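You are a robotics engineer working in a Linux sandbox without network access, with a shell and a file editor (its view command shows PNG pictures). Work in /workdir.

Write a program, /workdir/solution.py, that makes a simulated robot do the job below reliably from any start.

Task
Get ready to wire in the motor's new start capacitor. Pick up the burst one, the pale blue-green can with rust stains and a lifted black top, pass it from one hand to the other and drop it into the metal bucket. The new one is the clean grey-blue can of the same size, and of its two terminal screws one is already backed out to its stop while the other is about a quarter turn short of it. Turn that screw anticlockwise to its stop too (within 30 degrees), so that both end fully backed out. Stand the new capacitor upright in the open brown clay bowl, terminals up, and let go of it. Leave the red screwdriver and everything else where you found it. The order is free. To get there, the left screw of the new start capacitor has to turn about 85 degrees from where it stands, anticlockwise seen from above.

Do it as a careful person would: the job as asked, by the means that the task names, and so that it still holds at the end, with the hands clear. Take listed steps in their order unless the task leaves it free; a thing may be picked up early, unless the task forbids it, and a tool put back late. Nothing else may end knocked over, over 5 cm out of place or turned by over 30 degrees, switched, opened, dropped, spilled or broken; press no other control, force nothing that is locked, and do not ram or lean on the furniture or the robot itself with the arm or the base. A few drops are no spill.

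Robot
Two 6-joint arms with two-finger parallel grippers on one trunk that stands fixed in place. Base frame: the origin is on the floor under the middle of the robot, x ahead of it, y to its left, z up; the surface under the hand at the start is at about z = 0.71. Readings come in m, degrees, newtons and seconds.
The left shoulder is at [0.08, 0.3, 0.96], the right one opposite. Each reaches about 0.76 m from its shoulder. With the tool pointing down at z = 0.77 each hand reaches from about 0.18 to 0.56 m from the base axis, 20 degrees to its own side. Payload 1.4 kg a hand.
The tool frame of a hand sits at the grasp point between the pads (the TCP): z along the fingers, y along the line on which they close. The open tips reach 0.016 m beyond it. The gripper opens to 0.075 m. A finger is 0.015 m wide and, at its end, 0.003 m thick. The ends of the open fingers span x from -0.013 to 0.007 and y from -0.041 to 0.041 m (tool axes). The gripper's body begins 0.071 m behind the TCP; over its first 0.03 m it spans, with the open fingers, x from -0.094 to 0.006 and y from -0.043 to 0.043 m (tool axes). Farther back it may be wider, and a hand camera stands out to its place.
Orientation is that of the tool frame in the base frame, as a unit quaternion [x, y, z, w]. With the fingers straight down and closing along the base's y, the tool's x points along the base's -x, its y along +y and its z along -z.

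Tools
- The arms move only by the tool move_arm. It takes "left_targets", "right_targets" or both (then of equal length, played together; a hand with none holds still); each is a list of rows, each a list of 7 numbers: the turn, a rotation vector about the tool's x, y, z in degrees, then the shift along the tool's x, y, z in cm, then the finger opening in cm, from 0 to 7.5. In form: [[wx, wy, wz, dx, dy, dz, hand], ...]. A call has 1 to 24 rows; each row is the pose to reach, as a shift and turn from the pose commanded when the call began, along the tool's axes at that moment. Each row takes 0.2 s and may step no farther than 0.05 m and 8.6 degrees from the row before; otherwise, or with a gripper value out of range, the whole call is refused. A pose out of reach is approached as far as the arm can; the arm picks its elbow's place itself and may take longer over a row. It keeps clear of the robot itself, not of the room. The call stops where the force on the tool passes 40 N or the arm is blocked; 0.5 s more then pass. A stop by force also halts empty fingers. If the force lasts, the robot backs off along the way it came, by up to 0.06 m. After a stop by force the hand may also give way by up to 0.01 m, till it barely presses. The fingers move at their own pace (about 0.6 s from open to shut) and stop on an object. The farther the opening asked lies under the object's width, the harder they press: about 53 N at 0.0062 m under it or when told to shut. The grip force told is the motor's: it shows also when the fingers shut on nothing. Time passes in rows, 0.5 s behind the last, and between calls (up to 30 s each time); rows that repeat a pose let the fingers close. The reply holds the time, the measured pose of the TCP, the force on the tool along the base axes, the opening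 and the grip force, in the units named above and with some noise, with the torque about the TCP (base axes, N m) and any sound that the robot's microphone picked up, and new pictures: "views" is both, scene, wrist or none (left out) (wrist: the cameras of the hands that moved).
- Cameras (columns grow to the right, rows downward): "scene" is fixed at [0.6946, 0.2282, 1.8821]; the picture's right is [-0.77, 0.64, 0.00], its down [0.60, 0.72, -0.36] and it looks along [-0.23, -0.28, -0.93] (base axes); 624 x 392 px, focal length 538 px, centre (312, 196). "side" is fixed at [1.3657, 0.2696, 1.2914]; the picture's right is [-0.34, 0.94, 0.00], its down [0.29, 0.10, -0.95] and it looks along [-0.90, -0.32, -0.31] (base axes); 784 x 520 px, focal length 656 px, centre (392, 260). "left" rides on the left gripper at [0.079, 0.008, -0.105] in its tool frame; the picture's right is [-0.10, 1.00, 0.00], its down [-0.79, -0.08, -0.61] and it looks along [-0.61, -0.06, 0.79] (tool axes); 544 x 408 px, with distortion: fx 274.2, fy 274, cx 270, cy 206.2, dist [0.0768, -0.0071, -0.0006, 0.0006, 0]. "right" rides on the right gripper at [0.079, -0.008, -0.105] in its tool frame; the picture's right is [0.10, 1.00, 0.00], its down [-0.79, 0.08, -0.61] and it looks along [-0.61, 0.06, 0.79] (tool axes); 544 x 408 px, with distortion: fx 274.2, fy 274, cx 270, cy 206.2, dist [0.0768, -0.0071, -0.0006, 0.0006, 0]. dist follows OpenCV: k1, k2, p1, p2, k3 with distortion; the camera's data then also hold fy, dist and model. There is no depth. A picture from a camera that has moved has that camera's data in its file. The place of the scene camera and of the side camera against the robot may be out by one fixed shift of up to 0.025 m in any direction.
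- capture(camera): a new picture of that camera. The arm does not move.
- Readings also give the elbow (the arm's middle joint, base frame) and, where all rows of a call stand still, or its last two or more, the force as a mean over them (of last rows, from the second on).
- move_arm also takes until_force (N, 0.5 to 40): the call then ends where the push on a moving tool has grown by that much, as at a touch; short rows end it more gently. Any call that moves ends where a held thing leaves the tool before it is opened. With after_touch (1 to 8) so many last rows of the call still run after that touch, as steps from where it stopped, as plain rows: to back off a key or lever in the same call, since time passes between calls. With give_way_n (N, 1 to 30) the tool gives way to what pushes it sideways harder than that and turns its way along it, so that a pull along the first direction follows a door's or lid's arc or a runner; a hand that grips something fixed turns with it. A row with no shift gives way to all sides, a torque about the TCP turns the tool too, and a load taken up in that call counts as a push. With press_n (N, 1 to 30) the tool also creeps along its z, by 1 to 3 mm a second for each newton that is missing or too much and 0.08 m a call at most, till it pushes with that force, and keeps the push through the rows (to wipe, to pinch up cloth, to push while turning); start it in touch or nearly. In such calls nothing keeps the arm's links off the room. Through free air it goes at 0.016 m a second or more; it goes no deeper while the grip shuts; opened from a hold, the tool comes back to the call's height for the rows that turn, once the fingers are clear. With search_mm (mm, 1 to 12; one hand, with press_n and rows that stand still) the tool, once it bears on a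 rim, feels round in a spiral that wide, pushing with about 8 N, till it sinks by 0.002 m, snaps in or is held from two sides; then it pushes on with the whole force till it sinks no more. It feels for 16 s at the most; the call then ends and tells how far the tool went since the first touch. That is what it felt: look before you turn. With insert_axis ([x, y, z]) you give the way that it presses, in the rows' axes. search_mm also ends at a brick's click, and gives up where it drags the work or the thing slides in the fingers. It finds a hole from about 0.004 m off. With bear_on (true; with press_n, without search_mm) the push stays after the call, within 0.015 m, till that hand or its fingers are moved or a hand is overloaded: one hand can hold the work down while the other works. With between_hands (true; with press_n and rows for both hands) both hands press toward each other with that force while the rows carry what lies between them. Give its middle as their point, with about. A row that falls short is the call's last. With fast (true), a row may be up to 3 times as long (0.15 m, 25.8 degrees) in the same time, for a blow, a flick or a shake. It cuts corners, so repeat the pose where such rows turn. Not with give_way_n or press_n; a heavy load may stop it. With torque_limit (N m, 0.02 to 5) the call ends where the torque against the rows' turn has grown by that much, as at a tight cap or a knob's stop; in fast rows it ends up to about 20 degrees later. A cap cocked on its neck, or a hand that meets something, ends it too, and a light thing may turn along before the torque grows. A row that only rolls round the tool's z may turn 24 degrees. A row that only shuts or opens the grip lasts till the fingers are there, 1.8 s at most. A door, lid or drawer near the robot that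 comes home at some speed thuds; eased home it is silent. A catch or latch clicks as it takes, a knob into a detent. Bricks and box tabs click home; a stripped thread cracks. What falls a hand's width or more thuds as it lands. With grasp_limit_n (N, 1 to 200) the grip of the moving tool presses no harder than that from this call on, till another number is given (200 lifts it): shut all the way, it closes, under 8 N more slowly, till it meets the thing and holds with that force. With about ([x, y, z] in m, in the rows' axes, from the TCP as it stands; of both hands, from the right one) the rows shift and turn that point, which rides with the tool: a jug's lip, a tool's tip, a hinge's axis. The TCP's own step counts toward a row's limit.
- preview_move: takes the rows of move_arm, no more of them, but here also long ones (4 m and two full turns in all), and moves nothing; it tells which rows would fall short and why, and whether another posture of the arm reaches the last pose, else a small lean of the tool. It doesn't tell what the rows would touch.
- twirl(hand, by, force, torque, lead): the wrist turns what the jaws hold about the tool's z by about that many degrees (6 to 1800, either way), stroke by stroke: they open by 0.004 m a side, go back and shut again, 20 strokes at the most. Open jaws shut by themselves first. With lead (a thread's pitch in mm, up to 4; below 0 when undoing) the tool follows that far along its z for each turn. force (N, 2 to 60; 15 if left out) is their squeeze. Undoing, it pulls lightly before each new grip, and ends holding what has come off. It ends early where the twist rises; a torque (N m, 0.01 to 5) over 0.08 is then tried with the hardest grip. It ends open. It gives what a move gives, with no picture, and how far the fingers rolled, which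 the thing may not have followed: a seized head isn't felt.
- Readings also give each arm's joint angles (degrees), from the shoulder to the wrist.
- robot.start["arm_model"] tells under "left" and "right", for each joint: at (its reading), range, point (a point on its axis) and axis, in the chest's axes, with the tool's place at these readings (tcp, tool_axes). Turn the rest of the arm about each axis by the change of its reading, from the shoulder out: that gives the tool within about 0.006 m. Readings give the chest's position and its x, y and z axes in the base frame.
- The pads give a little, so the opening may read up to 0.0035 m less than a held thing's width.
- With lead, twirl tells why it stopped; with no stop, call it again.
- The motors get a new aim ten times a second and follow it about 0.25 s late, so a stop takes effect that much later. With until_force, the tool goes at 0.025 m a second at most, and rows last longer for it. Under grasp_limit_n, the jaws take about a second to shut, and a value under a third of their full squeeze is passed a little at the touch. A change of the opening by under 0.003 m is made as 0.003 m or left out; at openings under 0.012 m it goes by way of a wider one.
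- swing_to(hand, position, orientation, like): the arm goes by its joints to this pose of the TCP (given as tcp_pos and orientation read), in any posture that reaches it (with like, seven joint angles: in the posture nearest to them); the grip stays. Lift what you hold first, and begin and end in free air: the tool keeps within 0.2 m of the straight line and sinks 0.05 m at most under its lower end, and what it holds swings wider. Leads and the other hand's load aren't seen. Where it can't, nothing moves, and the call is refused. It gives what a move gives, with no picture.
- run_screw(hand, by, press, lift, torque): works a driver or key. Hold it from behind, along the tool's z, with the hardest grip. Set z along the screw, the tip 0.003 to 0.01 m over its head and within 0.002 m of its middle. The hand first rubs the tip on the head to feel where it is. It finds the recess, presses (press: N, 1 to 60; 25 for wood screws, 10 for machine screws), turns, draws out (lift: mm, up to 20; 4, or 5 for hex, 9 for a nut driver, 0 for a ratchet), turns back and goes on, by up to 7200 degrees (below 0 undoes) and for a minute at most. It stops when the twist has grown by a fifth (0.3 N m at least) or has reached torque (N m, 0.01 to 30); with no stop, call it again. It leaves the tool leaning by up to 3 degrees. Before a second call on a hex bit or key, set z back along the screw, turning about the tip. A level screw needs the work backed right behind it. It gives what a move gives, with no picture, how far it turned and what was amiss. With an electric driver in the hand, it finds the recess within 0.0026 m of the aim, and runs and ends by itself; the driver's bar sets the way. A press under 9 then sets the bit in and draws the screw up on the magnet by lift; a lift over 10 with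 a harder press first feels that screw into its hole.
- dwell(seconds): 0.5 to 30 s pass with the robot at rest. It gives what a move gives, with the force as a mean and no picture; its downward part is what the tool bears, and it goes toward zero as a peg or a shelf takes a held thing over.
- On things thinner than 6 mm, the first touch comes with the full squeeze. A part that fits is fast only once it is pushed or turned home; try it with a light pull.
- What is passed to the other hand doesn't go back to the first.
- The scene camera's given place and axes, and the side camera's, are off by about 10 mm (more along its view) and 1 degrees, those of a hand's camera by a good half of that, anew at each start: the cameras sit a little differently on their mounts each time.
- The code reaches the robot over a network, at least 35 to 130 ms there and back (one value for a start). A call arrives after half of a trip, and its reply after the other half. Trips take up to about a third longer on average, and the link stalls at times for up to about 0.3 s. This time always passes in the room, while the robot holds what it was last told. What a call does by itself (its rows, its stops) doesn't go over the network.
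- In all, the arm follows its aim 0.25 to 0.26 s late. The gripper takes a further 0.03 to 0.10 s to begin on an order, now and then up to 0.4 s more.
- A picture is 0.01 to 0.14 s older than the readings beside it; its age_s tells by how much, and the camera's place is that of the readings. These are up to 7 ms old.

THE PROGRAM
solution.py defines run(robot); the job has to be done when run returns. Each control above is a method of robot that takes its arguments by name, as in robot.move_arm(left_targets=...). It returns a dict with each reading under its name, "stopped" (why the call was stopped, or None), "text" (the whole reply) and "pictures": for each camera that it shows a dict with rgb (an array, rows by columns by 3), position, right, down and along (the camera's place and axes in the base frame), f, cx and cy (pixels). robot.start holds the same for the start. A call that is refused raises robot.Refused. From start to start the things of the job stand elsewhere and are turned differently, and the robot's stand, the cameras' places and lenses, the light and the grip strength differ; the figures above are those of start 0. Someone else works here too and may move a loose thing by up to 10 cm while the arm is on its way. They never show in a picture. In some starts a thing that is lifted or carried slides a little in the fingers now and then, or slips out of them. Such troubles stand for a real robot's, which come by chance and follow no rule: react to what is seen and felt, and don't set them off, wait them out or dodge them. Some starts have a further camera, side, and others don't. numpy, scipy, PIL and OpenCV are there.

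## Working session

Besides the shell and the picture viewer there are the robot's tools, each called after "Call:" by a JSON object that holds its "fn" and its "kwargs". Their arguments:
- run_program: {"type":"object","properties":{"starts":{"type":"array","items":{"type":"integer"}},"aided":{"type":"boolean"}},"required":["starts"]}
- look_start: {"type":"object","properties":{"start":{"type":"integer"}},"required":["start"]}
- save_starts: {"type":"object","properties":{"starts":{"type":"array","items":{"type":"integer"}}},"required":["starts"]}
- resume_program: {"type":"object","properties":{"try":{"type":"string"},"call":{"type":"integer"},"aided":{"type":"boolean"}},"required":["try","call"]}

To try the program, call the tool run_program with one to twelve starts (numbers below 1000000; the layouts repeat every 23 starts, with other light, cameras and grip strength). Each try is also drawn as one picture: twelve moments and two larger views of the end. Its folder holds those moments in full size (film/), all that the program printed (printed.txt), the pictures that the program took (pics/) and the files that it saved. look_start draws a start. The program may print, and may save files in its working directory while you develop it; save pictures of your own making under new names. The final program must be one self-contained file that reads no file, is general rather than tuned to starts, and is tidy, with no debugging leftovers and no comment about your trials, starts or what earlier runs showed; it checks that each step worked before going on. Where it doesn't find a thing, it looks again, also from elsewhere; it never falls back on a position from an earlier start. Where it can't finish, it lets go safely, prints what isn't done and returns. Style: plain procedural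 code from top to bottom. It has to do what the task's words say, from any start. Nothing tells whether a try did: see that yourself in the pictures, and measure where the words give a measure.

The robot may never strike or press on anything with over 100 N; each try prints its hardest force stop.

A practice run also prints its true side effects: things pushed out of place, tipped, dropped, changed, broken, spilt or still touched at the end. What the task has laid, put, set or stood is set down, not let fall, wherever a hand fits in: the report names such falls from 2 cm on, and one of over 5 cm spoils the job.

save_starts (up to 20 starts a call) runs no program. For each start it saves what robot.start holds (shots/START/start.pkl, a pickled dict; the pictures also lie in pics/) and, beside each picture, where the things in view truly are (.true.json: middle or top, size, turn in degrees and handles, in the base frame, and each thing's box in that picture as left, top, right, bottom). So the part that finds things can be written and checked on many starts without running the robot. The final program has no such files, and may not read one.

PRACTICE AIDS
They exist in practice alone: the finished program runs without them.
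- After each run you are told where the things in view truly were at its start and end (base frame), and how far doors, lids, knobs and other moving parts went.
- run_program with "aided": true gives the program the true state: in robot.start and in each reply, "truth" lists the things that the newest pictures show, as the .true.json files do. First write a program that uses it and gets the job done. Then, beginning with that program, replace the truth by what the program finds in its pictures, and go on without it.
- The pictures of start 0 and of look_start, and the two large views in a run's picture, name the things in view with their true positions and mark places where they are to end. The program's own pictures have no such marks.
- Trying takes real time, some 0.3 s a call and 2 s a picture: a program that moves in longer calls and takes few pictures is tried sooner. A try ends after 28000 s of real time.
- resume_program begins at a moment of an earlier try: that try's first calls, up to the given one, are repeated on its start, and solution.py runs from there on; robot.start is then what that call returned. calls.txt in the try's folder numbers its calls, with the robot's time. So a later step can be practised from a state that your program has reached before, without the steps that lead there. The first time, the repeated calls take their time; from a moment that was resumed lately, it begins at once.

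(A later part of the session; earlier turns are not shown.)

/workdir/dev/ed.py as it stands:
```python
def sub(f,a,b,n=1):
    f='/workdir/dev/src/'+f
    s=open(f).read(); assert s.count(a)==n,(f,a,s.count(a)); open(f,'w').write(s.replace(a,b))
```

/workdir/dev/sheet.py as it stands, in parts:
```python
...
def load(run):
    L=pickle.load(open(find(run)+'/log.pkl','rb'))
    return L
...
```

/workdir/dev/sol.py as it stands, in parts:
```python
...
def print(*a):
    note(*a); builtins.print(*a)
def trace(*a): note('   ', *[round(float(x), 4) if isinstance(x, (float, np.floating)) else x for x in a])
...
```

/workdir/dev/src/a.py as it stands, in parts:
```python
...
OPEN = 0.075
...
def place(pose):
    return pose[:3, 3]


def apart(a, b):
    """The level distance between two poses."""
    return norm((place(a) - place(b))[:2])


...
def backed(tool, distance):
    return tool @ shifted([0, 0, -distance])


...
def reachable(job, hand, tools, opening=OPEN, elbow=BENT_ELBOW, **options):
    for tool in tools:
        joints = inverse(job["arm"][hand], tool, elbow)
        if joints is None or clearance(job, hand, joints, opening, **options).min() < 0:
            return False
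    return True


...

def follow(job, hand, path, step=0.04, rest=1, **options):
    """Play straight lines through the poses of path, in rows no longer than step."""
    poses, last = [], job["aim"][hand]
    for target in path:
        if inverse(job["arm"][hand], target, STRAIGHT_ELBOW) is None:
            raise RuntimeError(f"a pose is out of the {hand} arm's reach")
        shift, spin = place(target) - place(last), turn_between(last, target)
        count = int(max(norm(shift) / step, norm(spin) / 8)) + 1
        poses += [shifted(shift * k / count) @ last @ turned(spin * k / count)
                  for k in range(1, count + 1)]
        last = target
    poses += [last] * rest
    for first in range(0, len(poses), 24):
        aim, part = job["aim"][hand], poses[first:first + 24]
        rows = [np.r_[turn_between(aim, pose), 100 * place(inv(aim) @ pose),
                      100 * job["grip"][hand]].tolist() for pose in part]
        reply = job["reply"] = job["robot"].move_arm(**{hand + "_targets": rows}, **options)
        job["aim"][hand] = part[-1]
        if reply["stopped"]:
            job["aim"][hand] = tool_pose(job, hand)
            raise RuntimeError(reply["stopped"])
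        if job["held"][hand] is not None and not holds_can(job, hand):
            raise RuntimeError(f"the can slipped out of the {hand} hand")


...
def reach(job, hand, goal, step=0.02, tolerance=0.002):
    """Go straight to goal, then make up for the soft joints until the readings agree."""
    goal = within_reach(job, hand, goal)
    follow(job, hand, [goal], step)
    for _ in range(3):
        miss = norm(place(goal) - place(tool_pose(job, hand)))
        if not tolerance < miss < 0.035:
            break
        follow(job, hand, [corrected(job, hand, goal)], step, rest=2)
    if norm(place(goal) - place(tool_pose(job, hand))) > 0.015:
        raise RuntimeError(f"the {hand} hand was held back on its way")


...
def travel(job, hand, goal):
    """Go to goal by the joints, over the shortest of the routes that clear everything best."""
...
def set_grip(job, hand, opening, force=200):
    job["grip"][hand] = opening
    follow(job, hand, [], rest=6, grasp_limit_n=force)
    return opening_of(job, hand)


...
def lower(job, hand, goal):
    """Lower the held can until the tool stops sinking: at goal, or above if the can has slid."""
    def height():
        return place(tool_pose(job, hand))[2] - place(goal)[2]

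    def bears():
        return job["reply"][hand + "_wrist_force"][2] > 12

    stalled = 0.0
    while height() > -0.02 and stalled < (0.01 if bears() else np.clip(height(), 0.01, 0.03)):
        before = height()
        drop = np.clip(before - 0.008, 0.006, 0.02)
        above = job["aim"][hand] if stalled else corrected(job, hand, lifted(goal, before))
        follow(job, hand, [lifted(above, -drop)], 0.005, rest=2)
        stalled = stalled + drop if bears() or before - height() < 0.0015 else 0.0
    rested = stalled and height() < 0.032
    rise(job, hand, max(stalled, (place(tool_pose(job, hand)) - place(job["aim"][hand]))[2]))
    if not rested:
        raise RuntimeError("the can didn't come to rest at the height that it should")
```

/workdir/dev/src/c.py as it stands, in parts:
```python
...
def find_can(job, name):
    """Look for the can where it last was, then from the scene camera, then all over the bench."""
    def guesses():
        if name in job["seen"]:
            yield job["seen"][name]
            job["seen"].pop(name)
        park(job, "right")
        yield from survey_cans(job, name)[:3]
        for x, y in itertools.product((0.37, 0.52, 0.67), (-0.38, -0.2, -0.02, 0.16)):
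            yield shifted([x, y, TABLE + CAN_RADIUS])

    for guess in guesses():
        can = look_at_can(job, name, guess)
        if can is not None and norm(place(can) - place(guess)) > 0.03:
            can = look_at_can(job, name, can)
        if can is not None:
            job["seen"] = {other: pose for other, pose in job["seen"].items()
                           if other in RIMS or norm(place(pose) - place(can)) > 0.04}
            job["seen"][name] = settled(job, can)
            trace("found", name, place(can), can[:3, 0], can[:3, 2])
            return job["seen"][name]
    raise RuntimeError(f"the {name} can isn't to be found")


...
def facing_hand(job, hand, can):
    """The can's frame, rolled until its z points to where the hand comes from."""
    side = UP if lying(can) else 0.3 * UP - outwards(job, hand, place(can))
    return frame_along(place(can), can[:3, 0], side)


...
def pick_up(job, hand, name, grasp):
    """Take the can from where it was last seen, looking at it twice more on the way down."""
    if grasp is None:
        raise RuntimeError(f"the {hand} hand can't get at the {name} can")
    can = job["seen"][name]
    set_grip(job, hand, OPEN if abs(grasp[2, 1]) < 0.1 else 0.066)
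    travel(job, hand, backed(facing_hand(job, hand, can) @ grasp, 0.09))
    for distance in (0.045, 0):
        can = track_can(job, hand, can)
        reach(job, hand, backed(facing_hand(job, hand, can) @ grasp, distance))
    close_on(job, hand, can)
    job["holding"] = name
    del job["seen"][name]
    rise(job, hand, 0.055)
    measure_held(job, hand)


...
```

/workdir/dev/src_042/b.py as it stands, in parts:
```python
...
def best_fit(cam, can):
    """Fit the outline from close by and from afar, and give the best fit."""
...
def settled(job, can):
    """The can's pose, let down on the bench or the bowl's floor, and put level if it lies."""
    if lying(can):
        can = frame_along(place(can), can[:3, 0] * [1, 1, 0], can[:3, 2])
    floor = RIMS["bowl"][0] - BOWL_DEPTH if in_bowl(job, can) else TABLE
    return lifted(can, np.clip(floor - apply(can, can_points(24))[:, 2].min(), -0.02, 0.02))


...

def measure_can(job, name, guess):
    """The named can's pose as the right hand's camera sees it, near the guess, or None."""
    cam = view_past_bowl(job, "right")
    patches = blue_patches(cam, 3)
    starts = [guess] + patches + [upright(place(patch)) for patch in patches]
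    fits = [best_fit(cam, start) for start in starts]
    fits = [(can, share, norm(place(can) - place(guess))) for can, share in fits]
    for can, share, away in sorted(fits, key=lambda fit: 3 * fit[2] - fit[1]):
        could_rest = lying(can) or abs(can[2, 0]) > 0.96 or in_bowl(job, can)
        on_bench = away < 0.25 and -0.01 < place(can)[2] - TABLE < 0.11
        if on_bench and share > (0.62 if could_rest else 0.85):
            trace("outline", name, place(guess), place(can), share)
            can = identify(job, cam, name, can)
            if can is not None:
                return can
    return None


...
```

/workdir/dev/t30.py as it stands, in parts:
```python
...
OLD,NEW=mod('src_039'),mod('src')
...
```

```bash
cd /workdir && cut -c1-175 runs/047_start6015/trace.txt | sed -n 1,75p; python3 - <<'E'
import pickle,numpy as np
L=pickle.load(open('/workdir/runs/047_start6015/log.pkl','rb'))
for i in (0,2): print({k:(v[:3,3].round(3),v[:3,0].round(2)) for k,v in L[i][2]['seen'].items()})
E
```

```text
  view 0 scene (call 1)
    sight bucket 0.7007 [0.6228 0.3103 0.968 ]
  2 t82.9 r travel<succeeds p [ 0.418 -0.134  0.854] err [-3. -1.  4.] [-0.3 -0.2 -0. ] F [-4.4, -2.3, -0.1] o 0.0744 q [25. 27. 99. 39. 90.  0.]
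  view 1 right (call 3)
    outline burst [ 0.45  -0.12   0.735] [ 0.4491 -0.1072  0.7274] 0.9083
    label unlike 0.334
    identify burst 0.3092 0.0359 False
    end 144 0.1591
    inked 334 203
    found burst [ 0.4491 -0.1072  0.7274] [ 0.9945  0.0027 -0.1043] [-0.0794 -0.6292 -0.7732]
  4 t85.2 r set_grip<pick_up p [ 0.419 -0.134  0.854] err [-3. -1.  3.] [-0.2 -0.2 -0. ] F [-3.6, -2.9, 0.9] o 0.0744 q [25. 28. 99. 39. 90. -0.]
  5 t87.2 r travel<pick_up p [ 0.434 -0.109  0.83 ] err [ 1. -2.  4.] [-0.8 -0.6 -0.1] F [-5.4, -3.9, -0.4] o 0.0744 q [26. 38. 87. 45. 94. 25.]
  view 2 right (call 6)
    track 0.875 [ 0.0014  0.0019 -0.0045] 0.9966
  7 t88.8 r reach<pick_up p [ 0.446 -0.104  0.782] err [-1.  1.  4.] [ 0.1 -0.7 -0.2] F [-4.1, -1.7, 1.5] o 0.0744 q [25. 49. 79. 46. 93. 26.]
  8 t90.0 r reach<pick_up p [ 0.448 -0.106  0.777] err [1. 0. 5.] [-0.1 -0.7 -0.2] F [-4.9, -1.9, 0.9] o 0.0744 q [25. 51. 78. 46. 92. 25.]
  view 3 right (call 9)
    track 0.9417 [0.0045 0.     0.0022] 1.0
  10 t91.4 r reach<pick_up p [ 0.454 -0.103  0.752] err [-0.  3. 17.] [-0.7 -0.3 -0.3] F [-6.2, -2.3, 5.8] o 0.0744 q [25. 54. 78. 42. 92. 25.]
  11 t92.6 r reach<pick_up p [ 0.454 -0.102  0.751] err [-1.  6. 34.] [-1.7  0.  -0.8] F [-7.6, -3.7, 13.3] o 0.0744 q [25. 55. 76. 44. 91. 25.]
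  12 t93.8 r reach<pick_up p [ 0.455 -0.103  0.751] err [-0.  9. 50.] [-2.7  0.4 -1.3] F [-7.1, -4.7, 18.6] o 0.0741 q [25. 55. 76. 44. 91. 25.]
  13 t95.0 r reach<pick_up p [ 0.472 -0.095  0.747] err [17. 20. 62.] [-6.  -2.1 -1.1] F [-6.1, -3.3, 21.5] o 0.0744 q [24. 56. 75. 40. 90. 25.]
bin_burst_can: the right hand was held back on its way
  14 t96.8 l set_grip<free_hand p [0.241 0.458 1.06 ] err [ 1. -2. -0.] [0.3 0.6 0.6] F [0.8, -1.2, 0.2] o 0.075 q [-41. -17. 101.  71.  92.   3.]
  15 t98.3 r shift_hand<back_off p [ 0.446 -0.114  0.736] err [-2. -2. -8.] [-0.3  1.1 -0.2] F [3.7, 0.5, -2.5] o 0.0744 q [25. 56. 79. 42. 94. 27.]
  16 t100.2 r set_grip<free_hand p [ 0.446 -0.114  0.736] err [-2. -2. -8.] [-0.3  1.1 -0.2] F [4.3, 1.0, -2.6] o 0.0744 q [25. 56. 79. 42. 94. 27.]
  17 t103.6 r travel<park p [ 0.301 -0.424  0.898] err [ 1. -4. -2.] [ 0.1 -0.2 -0.2] F [3.6, -1.1, 0.0] o 0.0744 q [-27.  12. 110.  58.  90.  -2.]
  view 4 scene (call 18)
    sight bucket 0.6984 [0.6229 0.3103 0.968 ]
  19 t106.8 r travel<succeeds p [ 0.419 -0.121  0.853] err [-2. -0.  2.] [-0.4  0.  -0.1] F [-3.0, -2.3, -0.2] o 0.0744 q [26. 29. 97. 39. 90. -0.]
  view 5 right (call 20)
    outline burst [ 0.4491 -0.1072  0.7349] [ 0.4492 -0.1064  0.7282] 0.975
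    label unlike 0.3597
    identify burst 0.2778 0.0379 False
    end 144 0.1615
    inked 339 214
    found burst [ 0.4492 -0.1064  0.7282] [ 0.9969  0.0057 -0.0786] [-0.0548 -0.666  -0.7439]
  21 t109.1 r set_grip<pick_up p [ 0.419 -0.121  0.853] err [-2. -0.  2.] [-0.4  0.  -0.1] F [-2.9, -2.5, -0.5] o 0.0744 q [26. 29. 97. 39. 90. -0.]
  22 t111.2 r travel<pick_up p [ 0.433 -0.107  0.829] err [-0. -0.  4.] [-0.7 -0.4 -0.4] F [-1.2, -0.7, -0.5] o 0.0744 q [26. 38. 87. 45. 94. 25.]
  view 6 right (call 23)
    track 0.95 [ 0.0013  0.0017 -0.0044] 0.9971
  24 t112.7 r reach<pick_up p [ 0.444 -0.105  0.782] err [-2. -0.  5.] [-0.  -0.6 -0.1] F [-3.0, -1.1, 1.4] o 0.0744 q [26. 49. 80. 45. 93. 25.]
  25 t113.9 r reach<pick_up p [ 0.447 -0.104  0.777] err [-0.  0.  4.] [ 0.2 -0.8 -0.2] F [-4.2, -0.5, 0.7] o 0.0744 q [25. 50. 79. 46. 93. 25.]
  view 7 right (call 26)
    track 0.9917 [0.0041 0.0005 0.0018] 1.0
  27 t115.2 r reach<pick_up p [ 0.455 -0.103  0.738] err [0. 2. 4.] [-0.  -0.7 -0.1] F [4.8, 1.9, 0.3] o 0.0744 q [25. 56. 78. 40. 93. 25.]
  28 t116.4 r reach<pick_up p [ 0.454 -0.104  0.734] err [0. 2. 4.] [ 0.1 -0.8 -0.2] F [-5.3, -1.0, 1.2] o 0.0744 q [25. 57. 77. 41. 92. 25.]
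  29 t118.4 r set_grip<close_on p [ 0.455 -0.104  0.734] err [1. 2. 4.] [-0.2 -0.6 -0.1] F [-4.0, -1.2, 1.3] o 0.0493 q [25. 57. 77. 41. 92. 25.]
  30 t119.8 r shift_hand<rise p [ 0.448 -0.11   0.774] err [ -6.  -4. -11.] [ 0.8  1.5 -0.3] F [0.0, 0.6, -3.2] o 0.0493 q [24. 53. 75. 49. 92. 25.]
  view 8 right (call 31)
    held right 0.9452 [-0.0031  0.0002  0.0024] [-0.9846 -0.0024  0.1745] [ 0.0004 -0.      0.0018] [-0.9851  0.      0.1718]
  32 t122.5 r travel<lay_down p [ 0.376 -0.193  0.766] err [-6. -2. -6.] [0.4 1.3 0.4] F [4.5, 2.4, -3.5] o 0.0493 q [ 19.  32. 116.  24.  91.   4.]
  33 t124.5 r lower<lay_down p [ 0.386 -0.19   0.752] err [-2. -1.  0.] [0.5 0.4 0.1] F [-0.5, 0.2, -0.3] o 0.0493 q [ 19.  34. 116.  19.  91.   3.]
  34 t125.9 r lower<lay_down p [ 0.382 -0.192  0.745] err [-2. -2.  0.] [ 0.3  0.2 -0.1] F [0.4, 1.1, -0.1] o 0.0493 q [ 18.  35. 117.  18.  90.   3.]
  35 t127.3 r lower<lay_down p [ 0.382 -0.191  0.74 ] err [-1. -2.  1.] [ 0.1 -0.2 -0.3] F [0.1, 0.4, -0.3] o 0.0493 q [ 18.  36. 117.  17.  90.   3.]
  36 t128.7 r lower<lay_down p [ 0.382 -0.191  0.738] err [-1. -2.  6.] [-0.  -0.4 -0.3] F [-3.3, -1.3, 3.7] o 0.0493 q [ 18.  36. 117.  17.  90.   3.]
  37 t130.1 r lower<lay_down p [ 0.382 -0.19   0.738] err [-0. -1. 11.] [-0.  -0.2 -0.4] F [-3.4, -1.9, 7.7] o 0.0493 q [ 19.  37. 116.  18.  91.   3.]
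  38 t131.5 r lower<lay_down p [ 0.385 -0.19   0.733] err [ 2. -1. 12.] [ 0.1 -0.3 -0.4] F [-1.5, -1.0, 8.9] o 0.0493 q [ 19.  38. 116.  17.  91.   3.]
  39 t132.9 r lower<lay_down p [ 0.385 -0.191  0.733] err [ 5. -0. 18.] [ 0.3 -0.2 -0.4] F [0.8, 0.1, 12.3] o 0.0493 q [ 18.  38. 116.  17.  91.   3.]
  40 t134.3 r lower<lay_down p [ 0.385 -0.191  0.733] err [ 5. -0. 24.] [ 0.3 -0.3 -0.4] F [-1.5, -1.0, 17.5] o 0.0493 q [ 19.  38. 116.  17.  91.   3.]
  41 t135.5 r shift_hand<rise p [ 0.385 -0.19   0.733] err [5. 0. 0.] [ 0.2 -0.6 -0.5] F [3.7, 1.3, 0.2] o 0.0493 q [ 19.  37. 116.  16.  91.   3.]
  42 t137.5 r set_grip<let_go p [ 0.381 -0.19   0.732] err [ 2. -0. -1.] [ 0.2 -0.4 -0.3] F [2.1, 0.0, -1.6] o 0.0623 q [ 19.  37. 117.  16.  91.   4.]
  43 t139.3 r shift_hand<back_off p [ 0.366 -0.196  0.797] err [-2. -3. -5.] [0.2 0.3 0. ] F [1.0, -0.1, -1.9] o 0.0623 q [ 18.  25. 118.  28.  91.   4.]
  44 t141.3 r set_grip<lay_down p [ 0.366 -0.196  0.797] err [-2. -2. -4.] [ 0.2  0.4 -0.1] F [-0.9, -0.2, -1.2] o 0.075 q [ 19.  25. 118.  28.  91.   4.]
  45 t142.7 r travel<succeeds p [ 0.359 -0.201  0.849] err [ 4. -2. -2.] [ 0.2 -0.5  0.4] F [3.9, 1.1, -0.4] o 0.075 q [ 18.  12. 122.  31.  90.   0.]
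  view 9 right (call 46)
    outline burst [ 0.3845 -0.1894  0.7348] [ 0.3787 -0.1903  0.7282] 0.9667
    label unlike 0.3759
    identify burst 0.3135 0.038 False
    end 141 0.1891
    inked 243 114
    found burst [ 0.3787 -0.1903  0.7282] [ 0.9579  0.2706 -0.0961] [ 0.1704 -0.805  -0.5683]
  47 t145.0 r set_grip<pick_up p [ 0.359 -0.201  0.849] err [ 4. -2. -2.] [ 0.2 -0.5  0.4] F [3.7, 1.6, -1.0] o 0.075 q [ 18.  12. 122.  31.  90.   0.]
  48 t146.4 r travel<pick_up p [ 0.39  -0.188  0.827] err [-1. -1.  2.] [-0.3 -0.5 -0.4] F [-4.7, -0.8, 0.1] o 0.075 q [ 19.  25. 110.  35.  90.   2.]
  view 10 right (call 49)
{'bucket': (array([0.623, 0.31 , 0.968]), array([1., 0., 0.])), 'bowl': (array([ 0.708, -0.118,  0.786]), array([1., 0., 0.])), 'burst': (array([ 0.45 , -0.12 ,  0.735]), array([1., 0., 0.])), 'new': (array([ 0.528, -0.052,  0.735]), array([1., 0., 0.]))}
{'bucket': (array([0.623, 0.31 , 0.968]), array([1., 0., 0.])), 'bowl': (array([ 0.708, -0.118,  0.786]), array([1., 0., 0.])), 'new': (array([ 0.528, -0.052,  0.735]), array([1., 0., 0.])), 'burst': (array([ 0.449, -0.107,  0.735]), array([1., 0., 0.]))}
```

```bash
cd /workdir/dev && python3 - <<'E'
from ed import sub
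sub('b.py','''def measure_can(job, name, guess):
''','''def measure_neighbour(job, cam, name, can):
    """Where the other can lies near this one, take its place from the same picture too."""
    other = "new" if name == "burst" else "burst"
    last = job["seen"].get(other)
    if last is not None and apart(last, can) < 0.13:
        now, share = best_fit(cam, last)
        trace("neighbour", place(last), place(now), share)
        if share > 0.5 and apart(now, last) < 0.04 < apart(now, can):
            job["seen"][other] = settled(job, now)


def measure_can(job, name, guess):
''')
sub('b.py','''            if can is not None:
                return can
    return None


def track_can''','''            if can is not None:
                measure_neighbour(job, cam, name, can)
                return can
    return None


def track_can''')
sub('c.py','''    set_grip(job, hand, OPEN if abs(grasp[2, 1]) < 0.1 else 0.066)
    travel(job, hand, backed(facing_hand(job, hand, can) @ grasp, 0.09))
''','''    tool = facing_hand(job, hand, can) @ grasp
    roomy = abs(grasp[2, 1]) < 0.1 and reachable(job, hand, [tool], targets=[name])
    set_grip(job, hand, OPEN if roomy else 0.066)
    travel(job, hand, backed(tool, 0.09))
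''')
sub('a.py','''        if not tolerance < miss < 0.035:
''','''        if not tolerance < miss < 0.035 or bears(job, hand):
''')
sub('a.py','''def follow(job, hand, path,''','''def bears(job, hand):
    """Whether something pushes the hand up harder than the joints' friction would explain."""
    return job["reply"][hand + "_wrist_force"][2] > 12


def follow(job, hand, path,''')
sub('a.py','''    def bears():
        return job["reply"][hand + "_wrist_force"][2] > 12

    stalled = 0.0
    while height() > -0.02 and stalled < (0.01 if bears() else np.clip(height(), 0.01, 0.03)):
''','''    def patience():
        return 0.01 if bears(job, hand) else np.clip(height(), 0.01, 0.03)

    stalled = 0.0
    while height() > -0.02 and stalled < patience():
''')
sub('a.py','stalled + drop if bears() or before','stalled + drop if bears(job, hand) or before')
E
cd ..; python3 dev/build.py; awk 'length>100' dev/src/[abc].py
echo "reach calls with Fz>10:"; grep -hE " reach<" runs/0[34]*/trace.txt | sed -E 's/.* (reach<\w+) .*F \[[^,]*, [^,]*, ([^]]*)\].*/\1 \2/' | awk '{n++; if($2>10) print} END{print n" in all"}'
cat > dev/t38.py <<'E'
exec(open('/workdir/dev/t30.py').read().split('for d in')[0])
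sys.path.insert(0,'/workdir/dev'); from sheet import load
S=NEW; S['trace']=lambda *a: print('    ',*[np.round(x,3) if not isinstance(x,str) else x for x in a])
for d in sorted(glob.glob('/workdir/runs/0[34]*')):
    try: txt=open(d+'/trace.txt').read(); L=pickle.load(open(d+'/log.pkl','rb'))
    except: continue
    for m in re.finditer(r'view (\d+) right .*\n(?:    (?!found).*\n)*    found (\w+) \[(.*?)\]',txt):
        _,cam,job,_=L[int(m.group(1))]; can=S['shifted'](list(map(float,m.group(3).split()))); o='new' if m.group(2)=='burst' else 'burst'
        if o in job['seen'] and S['apart'](job['seen'][o],can)<0.11:
            cam=dict(cam,rgb=cam['rgb'].astype(np.float32),clear=cam['clear'].astype(np.float32)); cam['log']=np.log(cam['rgb']+12)
            print(d[-13:],m.group(1),m.group(2),S['place'](can).round(3)); S['measure_neighbour'](job,cam,m.group(2),can)
E
python3 dev/t38.py
```

```text
1693 lines
reach calls with Fz>10:
reach<pick_up 13.3
reach<pick_up 18.6
reach<pick_up 21.5
1696 in all
033_start2023 20 burst [ 0.591 -0.138  0.733]
     neighbour [ 0.56  -0.048  0.735] [ 0.565 -0.051  0.731] 1.0
034_start2037 15 burst [ 0.505 -0.134  0.742]
     neighbour [ 0.492 -0.136  0.735] [ 0.505 -0.134  0.742] 0.975
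034_start2092 18 burst [ 0.578 -0.148  0.732]
     neighbour [ 0.568 -0.052  0.735] [ 0.563 -0.052  0.73 ] 1.0
035_start4007 17 burst [ 0.524 -0.179  0.738]
     neighbour [ 0.516 -0.104  0.735] [ 0.528 -0.091  0.743] 1.0
037_start4004 30 burst [ 0.486 -0.059  0.736]
     neighbour [0.524 0.    0.735] [0.517 0.004 0.734] 0.842
037_start4006 19 burst [ 0.466 -0.078  0.735]
     neighbour [0.52  0.004 0.735] [ 0.515 -0.005  0.727] 0.983
041_start5002 17 burst [ 0.472 -0.156  0.739]
     neighbour [ 0.524 -0.108  0.735] [ 0.523 -0.098  0.739] 0.966
042_start5021 13 burst [ 0.51  -0.189  0.741]
     neighbour [ 0.5   -0.188  0.735] [ 0.51  -0.189  0.741] 0.938
047_start6015 1 burst [ 0.449 -0.107  0.727]
     neighbour [ 0.528 -0.052  0.735] [ 0.517 -0.046  0.707] 0.808
047_start6015 5 burst [ 0.449 -0.106  0.728]
     neighbour [ 0.528 -0.052  0.735] [ 0.532 -0.047  0.719] 0.975
```

```bash
cd /workdir && python3 dev/build.py resume 045_start6015 11 "job['reply']=robot.start; job['seen']['burst']=shifted([0.45,-0.12,0.735])
print(attempt(job, bin_burst_can, 5)); attempt(job, put_down, 3)"
```

```text
call 29 /workdir/runs/045_start6015
1700 lines
```

Call:
{"fn": "resume_program", "kwargs": {"try": "044_start6015", "call": 50}}

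```text
start 6015: the program ran to its end; ended at 180 s after 65 calls; force stops 0; side effects: none; picture: runs/048_start6015/film.png
truly, at the start (base frame, m): burst start capacitor middle [0.511, -0.19, 0.735], turned -90.0 degrees; metal bucket middle [0.625, 0.312, 0.84], turned -148.0 degrees; new start capacitor middle [0.529, -0.05, 0.735], turned -90.0 degrees; clay bowl middle [0.706, -0.119, 0.748], turned 35.0 degrees; red screwdriver middle [0.502, -0.397, 0.723], turned -90.0 degrees; left screw of the burst start capacitor middle [0.567, -0.18, 0.736], turned to 300.0 degrees (shut 0.0, open 1200.0); metal bucket handle middle [0.576, 0.39, 0.945], turned to 93.0 degrees (shut 93.0, open -93.0); right screw of the new start capacitor middle [0.583, -0.059, 0.737], turned to 1200.0 degrees (shut 0.0, open 1200.0)
truly, at the end (base frame, m): burst start capacitor middle [0.63, 0.365, 0.739], turned -87.0 degrees; metal bucket middle [0.629, 0.312, 0.84], turned -148.0 degrees; new start capacitor middle [0.546, -0.036, 0.735], turned -96.0 degrees; clay bowl middle [0.706, -0.119, 0.748], turned 35.0 degrees; red screwdriver middle [0.502, -0.397, 0.723], turned -90.0 degrees; metal bucket handle middle [0.579, 0.39, 0.945], turned to 93.0 degrees (shut 93.0, open -93.0)
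truly, parts that move: left screw of the burst start capacitor turns from 0 (shut) to 1200 (open) degrees: 300 at the start, 300 to 300 on the way, 300 at the end; metal bucket handle turns from 93 (shut) to -93 (open) degrees: 93 at the start, 93 to 93 on the way, 93 at the end; right screw of the new start capacitor turns from 0 (shut) to 1200 (open) degrees: 1200 at the start, 1200 to 1200 on the way, 1200 at the end
bin_burst_can: stopped in row 4 (right hand): the held thing left the tool; the commanded pose is now the measured one
True
```

```bash
cd /workdir && grep -vE "label|inked|identify| end " runs/048_start6015/trace.txt | cut -c1-165 | sed -n 1,48p
```

```text
  view 0 scene (call 1)
    sight bucket 0.7007 [0.6228 0.3103 0.968 ]
  2 t82.9 r travel<succeeds p [ 0.419 -0.133  0.854] err [-2. -0.  3.] [-0.5 -0.  -0.2] F [-2.8, -1.6, 0.0] o 0.0744 q [25. 28. 98. 39. 90. -0.]
  view 1 right (call 3)
    outline burst [ 0.45  -0.12   0.735] [ 0.4491 -0.1074  0.7279] 0.8667
    neighbour [ 0.528 -0.052  0.735] [ 0.5167 -0.0464  0.708 ] 0.8
    found burst [ 0.4491 -0.1074  0.7279] [ 0.995   0.0028 -0.0998] [-0.0756 -0.6315 -0.7717]
  4 t85.3 r set_grip<pick_up p [ 0.419 -0.133  0.854] err [-2. -0.  3.] [-0.5 -0.  -0.2] F [-2.4, -2.1, 1.0] o 0.0744 q [25. 28. 98. 39. 90. -0.]
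  5 t87.3 r travel<pick_up p [ 0.434 -0.109  0.829] err [ 1. -1.  4.] [-0.7 -0.7  0.1] F [-4.1, -3.2, -0.2] o 0.0744 q [26. 38. 87. 44. 94. 26.]
  view 2 right (call 6)
    track 0.875 [ 0.0014  0.0021 -0.0044] 0.9969
  7 t88.9 r reach<pick_up p [ 0.444 -0.105  0.782] err [-1.  1.  5.] [ 0.4 -0.6 -0.3] F [-4.4, -1.9, 1.6] o 0.0744 q [26. 49. 80. 46. 93. 26.]
  8 t90.0 r reach<pick_up p [ 0.447 -0.106  0.777] err [-1. -1.  4.] [ 0.1 -0.4  0.2] F [-4.9, -2.0, 1.0] o 0.0744 q [25. 50. 79. 46. 92. 26.]
  view 3 right (call 9)
    track 0.9333 [0.0045 0.0004 0.0019] 1.0
  10 t91.3 r reach<pick_up p [ 0.455 -0.102  0.751] err [ 0.  3. 16.] [-0.6 -0.3 -0.2] F [-6.2, -2.5, 5.6] o 0.0744 q [25. 55. 77. 43. 92. 25.]
  11 t92.6 r reach<pick_up p [ 0.459 -0.102  0.735] err [ 4.  6. 17.] [-1.6 -0.9 -0.3] F [-2.3, -0.9, 6.5] o 0.0744 q [25. 57. 76. 41. 92. 25.]
  12 t93.8 r reach<pick_up p [ 0.454 -0.107  0.726] err [4. 4. 9.] [-1.  -0.8 -0.4] F [-1.0, 0.7, 2.9] o 0.0744 q [25. 58. 77. 40. 93. 25.]
  13 t95.0 r reach<pick_up p [ 0.452 -0.108  0.727] err [2. 1. 1.] [-0.5 -0.2 -0.4] F [2.9, 2.1, -1.6] o 0.0744 q [25. 58. 77. 41. 93. 25.]
  14 t97.0 r set_grip<close_on p [ 0.451 -0.111  0.726] err [ 0. -2.  1.] [ 0.1 -0.  -0.3] F [3.0, 0.8, 0.9] o 0.0484 q [24. 58. 78. 41. 93. 25.]
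  TEXT stopped in row 4 (right hand): the held thing left the tool; the commanded pose is now the measured one
  15 t98.5 r shift_hand<rise p [ 0.448 -0.111  0.776] err [0. 0. 0.] [0. 0. 0.] F [1.1, 1.1, -2.3] o 0.0 q [24. 52. 76. 49. 93. 25.]
bin_burst_can: stopped in row 4 (right hand): the held thing left the tool; the commanded pose is now the measured one
  16 t100.3 l set_grip<free_hand p [0.241 0.458 1.06 ] err [ 1. -2. -0.] [0.3 0.6 0.6] F [0.6, 0.0, 0.4] o 0.075 q [-41. -17. 101.  71.  92.   3.]
  17 t102.3 r set_grip<free_hand p [ 0.448 -0.111  0.776] err [-0. -0. -0.] [ 0.   0.1 -0. ] F [0.5, -1.0, 0.1] o 0.0059 q [24. 52. 76. 49. 93. 25.]
  18 t104.1 r shift_hand<back_off p [ 0.442 -0.112  0.828] err [-2. -3. -8.] [ 0.5  1.1 -0. ] F [1.5, 0.5, -2.4] o 0.0059 q [25. 48. 72. 59. 93. 26.]
  19 t106.3 r set_grip<free_hand p [ 0.442 -0.112  0.829] err [-2. -2. -7.] [ 0.6  1.1 -0. ] F [-0.1, -0.9, -1.2] o 0.075 q [25. 48. 72. 59. 93. 26.]
  20 t109.3 r travel<park p [ 0.304 -0.421  0.896] err [ 4. -1. -4.] [ 0.4 -0.1  0.1] F [3.4, -1.1, 0.4] o 0.075 q [-26.  12. 110.  58.  90.  -1.]
  view 4 scene (call 21)
    sight bucket 0.6978 [0.6228 0.3103 0.968 ]
  22 t112.4 r travel<succeeds p [ 0.421 -0.128  0.852] err [-3. -3.  1.] [-0.4  0.2  0. ] F [-3.5, -2.1, 0.5] o 0.075 q [25. 29. 97. 39. 90. -0.]
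  view 5 right (call 23)
    outline burst [ 0.4523 -0.1109  0.735 ] [ 0.4426 -0.1169  0.7284] 1.0
    neighbour [ 0.5167 -0.0464  0.728 ] [ 0.5265 -0.0423  0.72  ] 0.9917
    found burst [ 0.4426 -0.1169  0.7284] [ 0.9961 -0.022  -0.085 ] [-0.0777 -0.671  -0.7374]
  24 t114.8 r set_grip<pick_up p [ 0.421 -0.128  0.852] err [-3. -3.  1.] [-0.4  0.2  0. ] F [-3.4, -1.0, 0.0] o 0.075 q [25. 29. 97. 39. 90. -0.]
  25 t116.6 r travel<pick_up p [ 0.453 -0.114  0.828] err [-2.  3.  3.] [-0.4 -0.1 -0.4] F [-4.1, -1.1, 0.3] o 0.075 q [24. 42. 81. 48. 94. 25.]
  view 6 right (call 26)
    track 0.9783 [ 0.0024  0.0002 -0.003 ] 0.9964
  27 t118.1 r reach<pick_up p [ 0.468 -0.116  0.778] err [-1.  2.  2.] [ 0.1 -0.3 -0.2] F [-10.0, -4.2, 0.9] o 0.075 q [23. 54. 72. 49. 92. 24.]
  28 t119.3 r reach<pick_up p [ 0.47  -0.117  0.778] err [0. 2. 3.] [ 0.4 -0.5 -0.1] F [-3.5, -1.9, 1.3] o 0.075 q [23. 54. 72. 50. 92. 24.]
  view 7 right (call 29)
    track 0.978 [0.0034 0.002  0.0024] 1.0
  30 t120.7 r reach<pick_up p [ 0.475 -0.116  0.738] err [-1. -0.  4.] [0.3 0.1 0.1] F [-7.3, -2.6, 2.6] o 0.075 q [22. 60. 70. 46. 92. 24.]
  31 t121.9 r reach<pick_up p [ 0.478 -0.114  0.735] err [1. 1. 5.] [ 0.1 -0.5  0.1] F [-1.8, 0.2, 1.1] o 0.075 q [22. 60. 70. 45. 92. 24.]
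  32 t123.1 r reach<pick_up p [ 0.477 -0.115  0.734] err [2. 2. 5.] [ 0.2 -0.5  0.2] F [-3.1, -1.0, 1.4] o 0.075 q [22. 61. 69. 45. 92. 24.]
  33 t125.3 r set_grip<close_on p [ 0.477 -0.115  0.733] err [2. 2. 4.] [ 0.1 -0.4  0.1] F [-5.8, -2.9, 1.4] o 0.0493 q [22. 61. 69. 45. 92. 24.]
  34 t126.7 r shift_hand<rise p [ 0.469 -0.119  0.77 ] err [ -6.  -2. -14.] [0.8 1.4 0.1] F [7.0, 3.5, -4.5] o 0.0493 q [22. 57. 68. 52. 92. 24.]
```

```bash
cd /workdir && cp -r dev/src dev/src_049 && python3 dev/build.py final && python3 -m py_compile solution.py && cp solution.py dev/final_C.py; grep -n -i -E "trace|pickle|open\(|truth|debug|trial|todo|runs/|start [0-9]" solution.py; awk 'length>100' solution.py
```

```text
1620 lines
```

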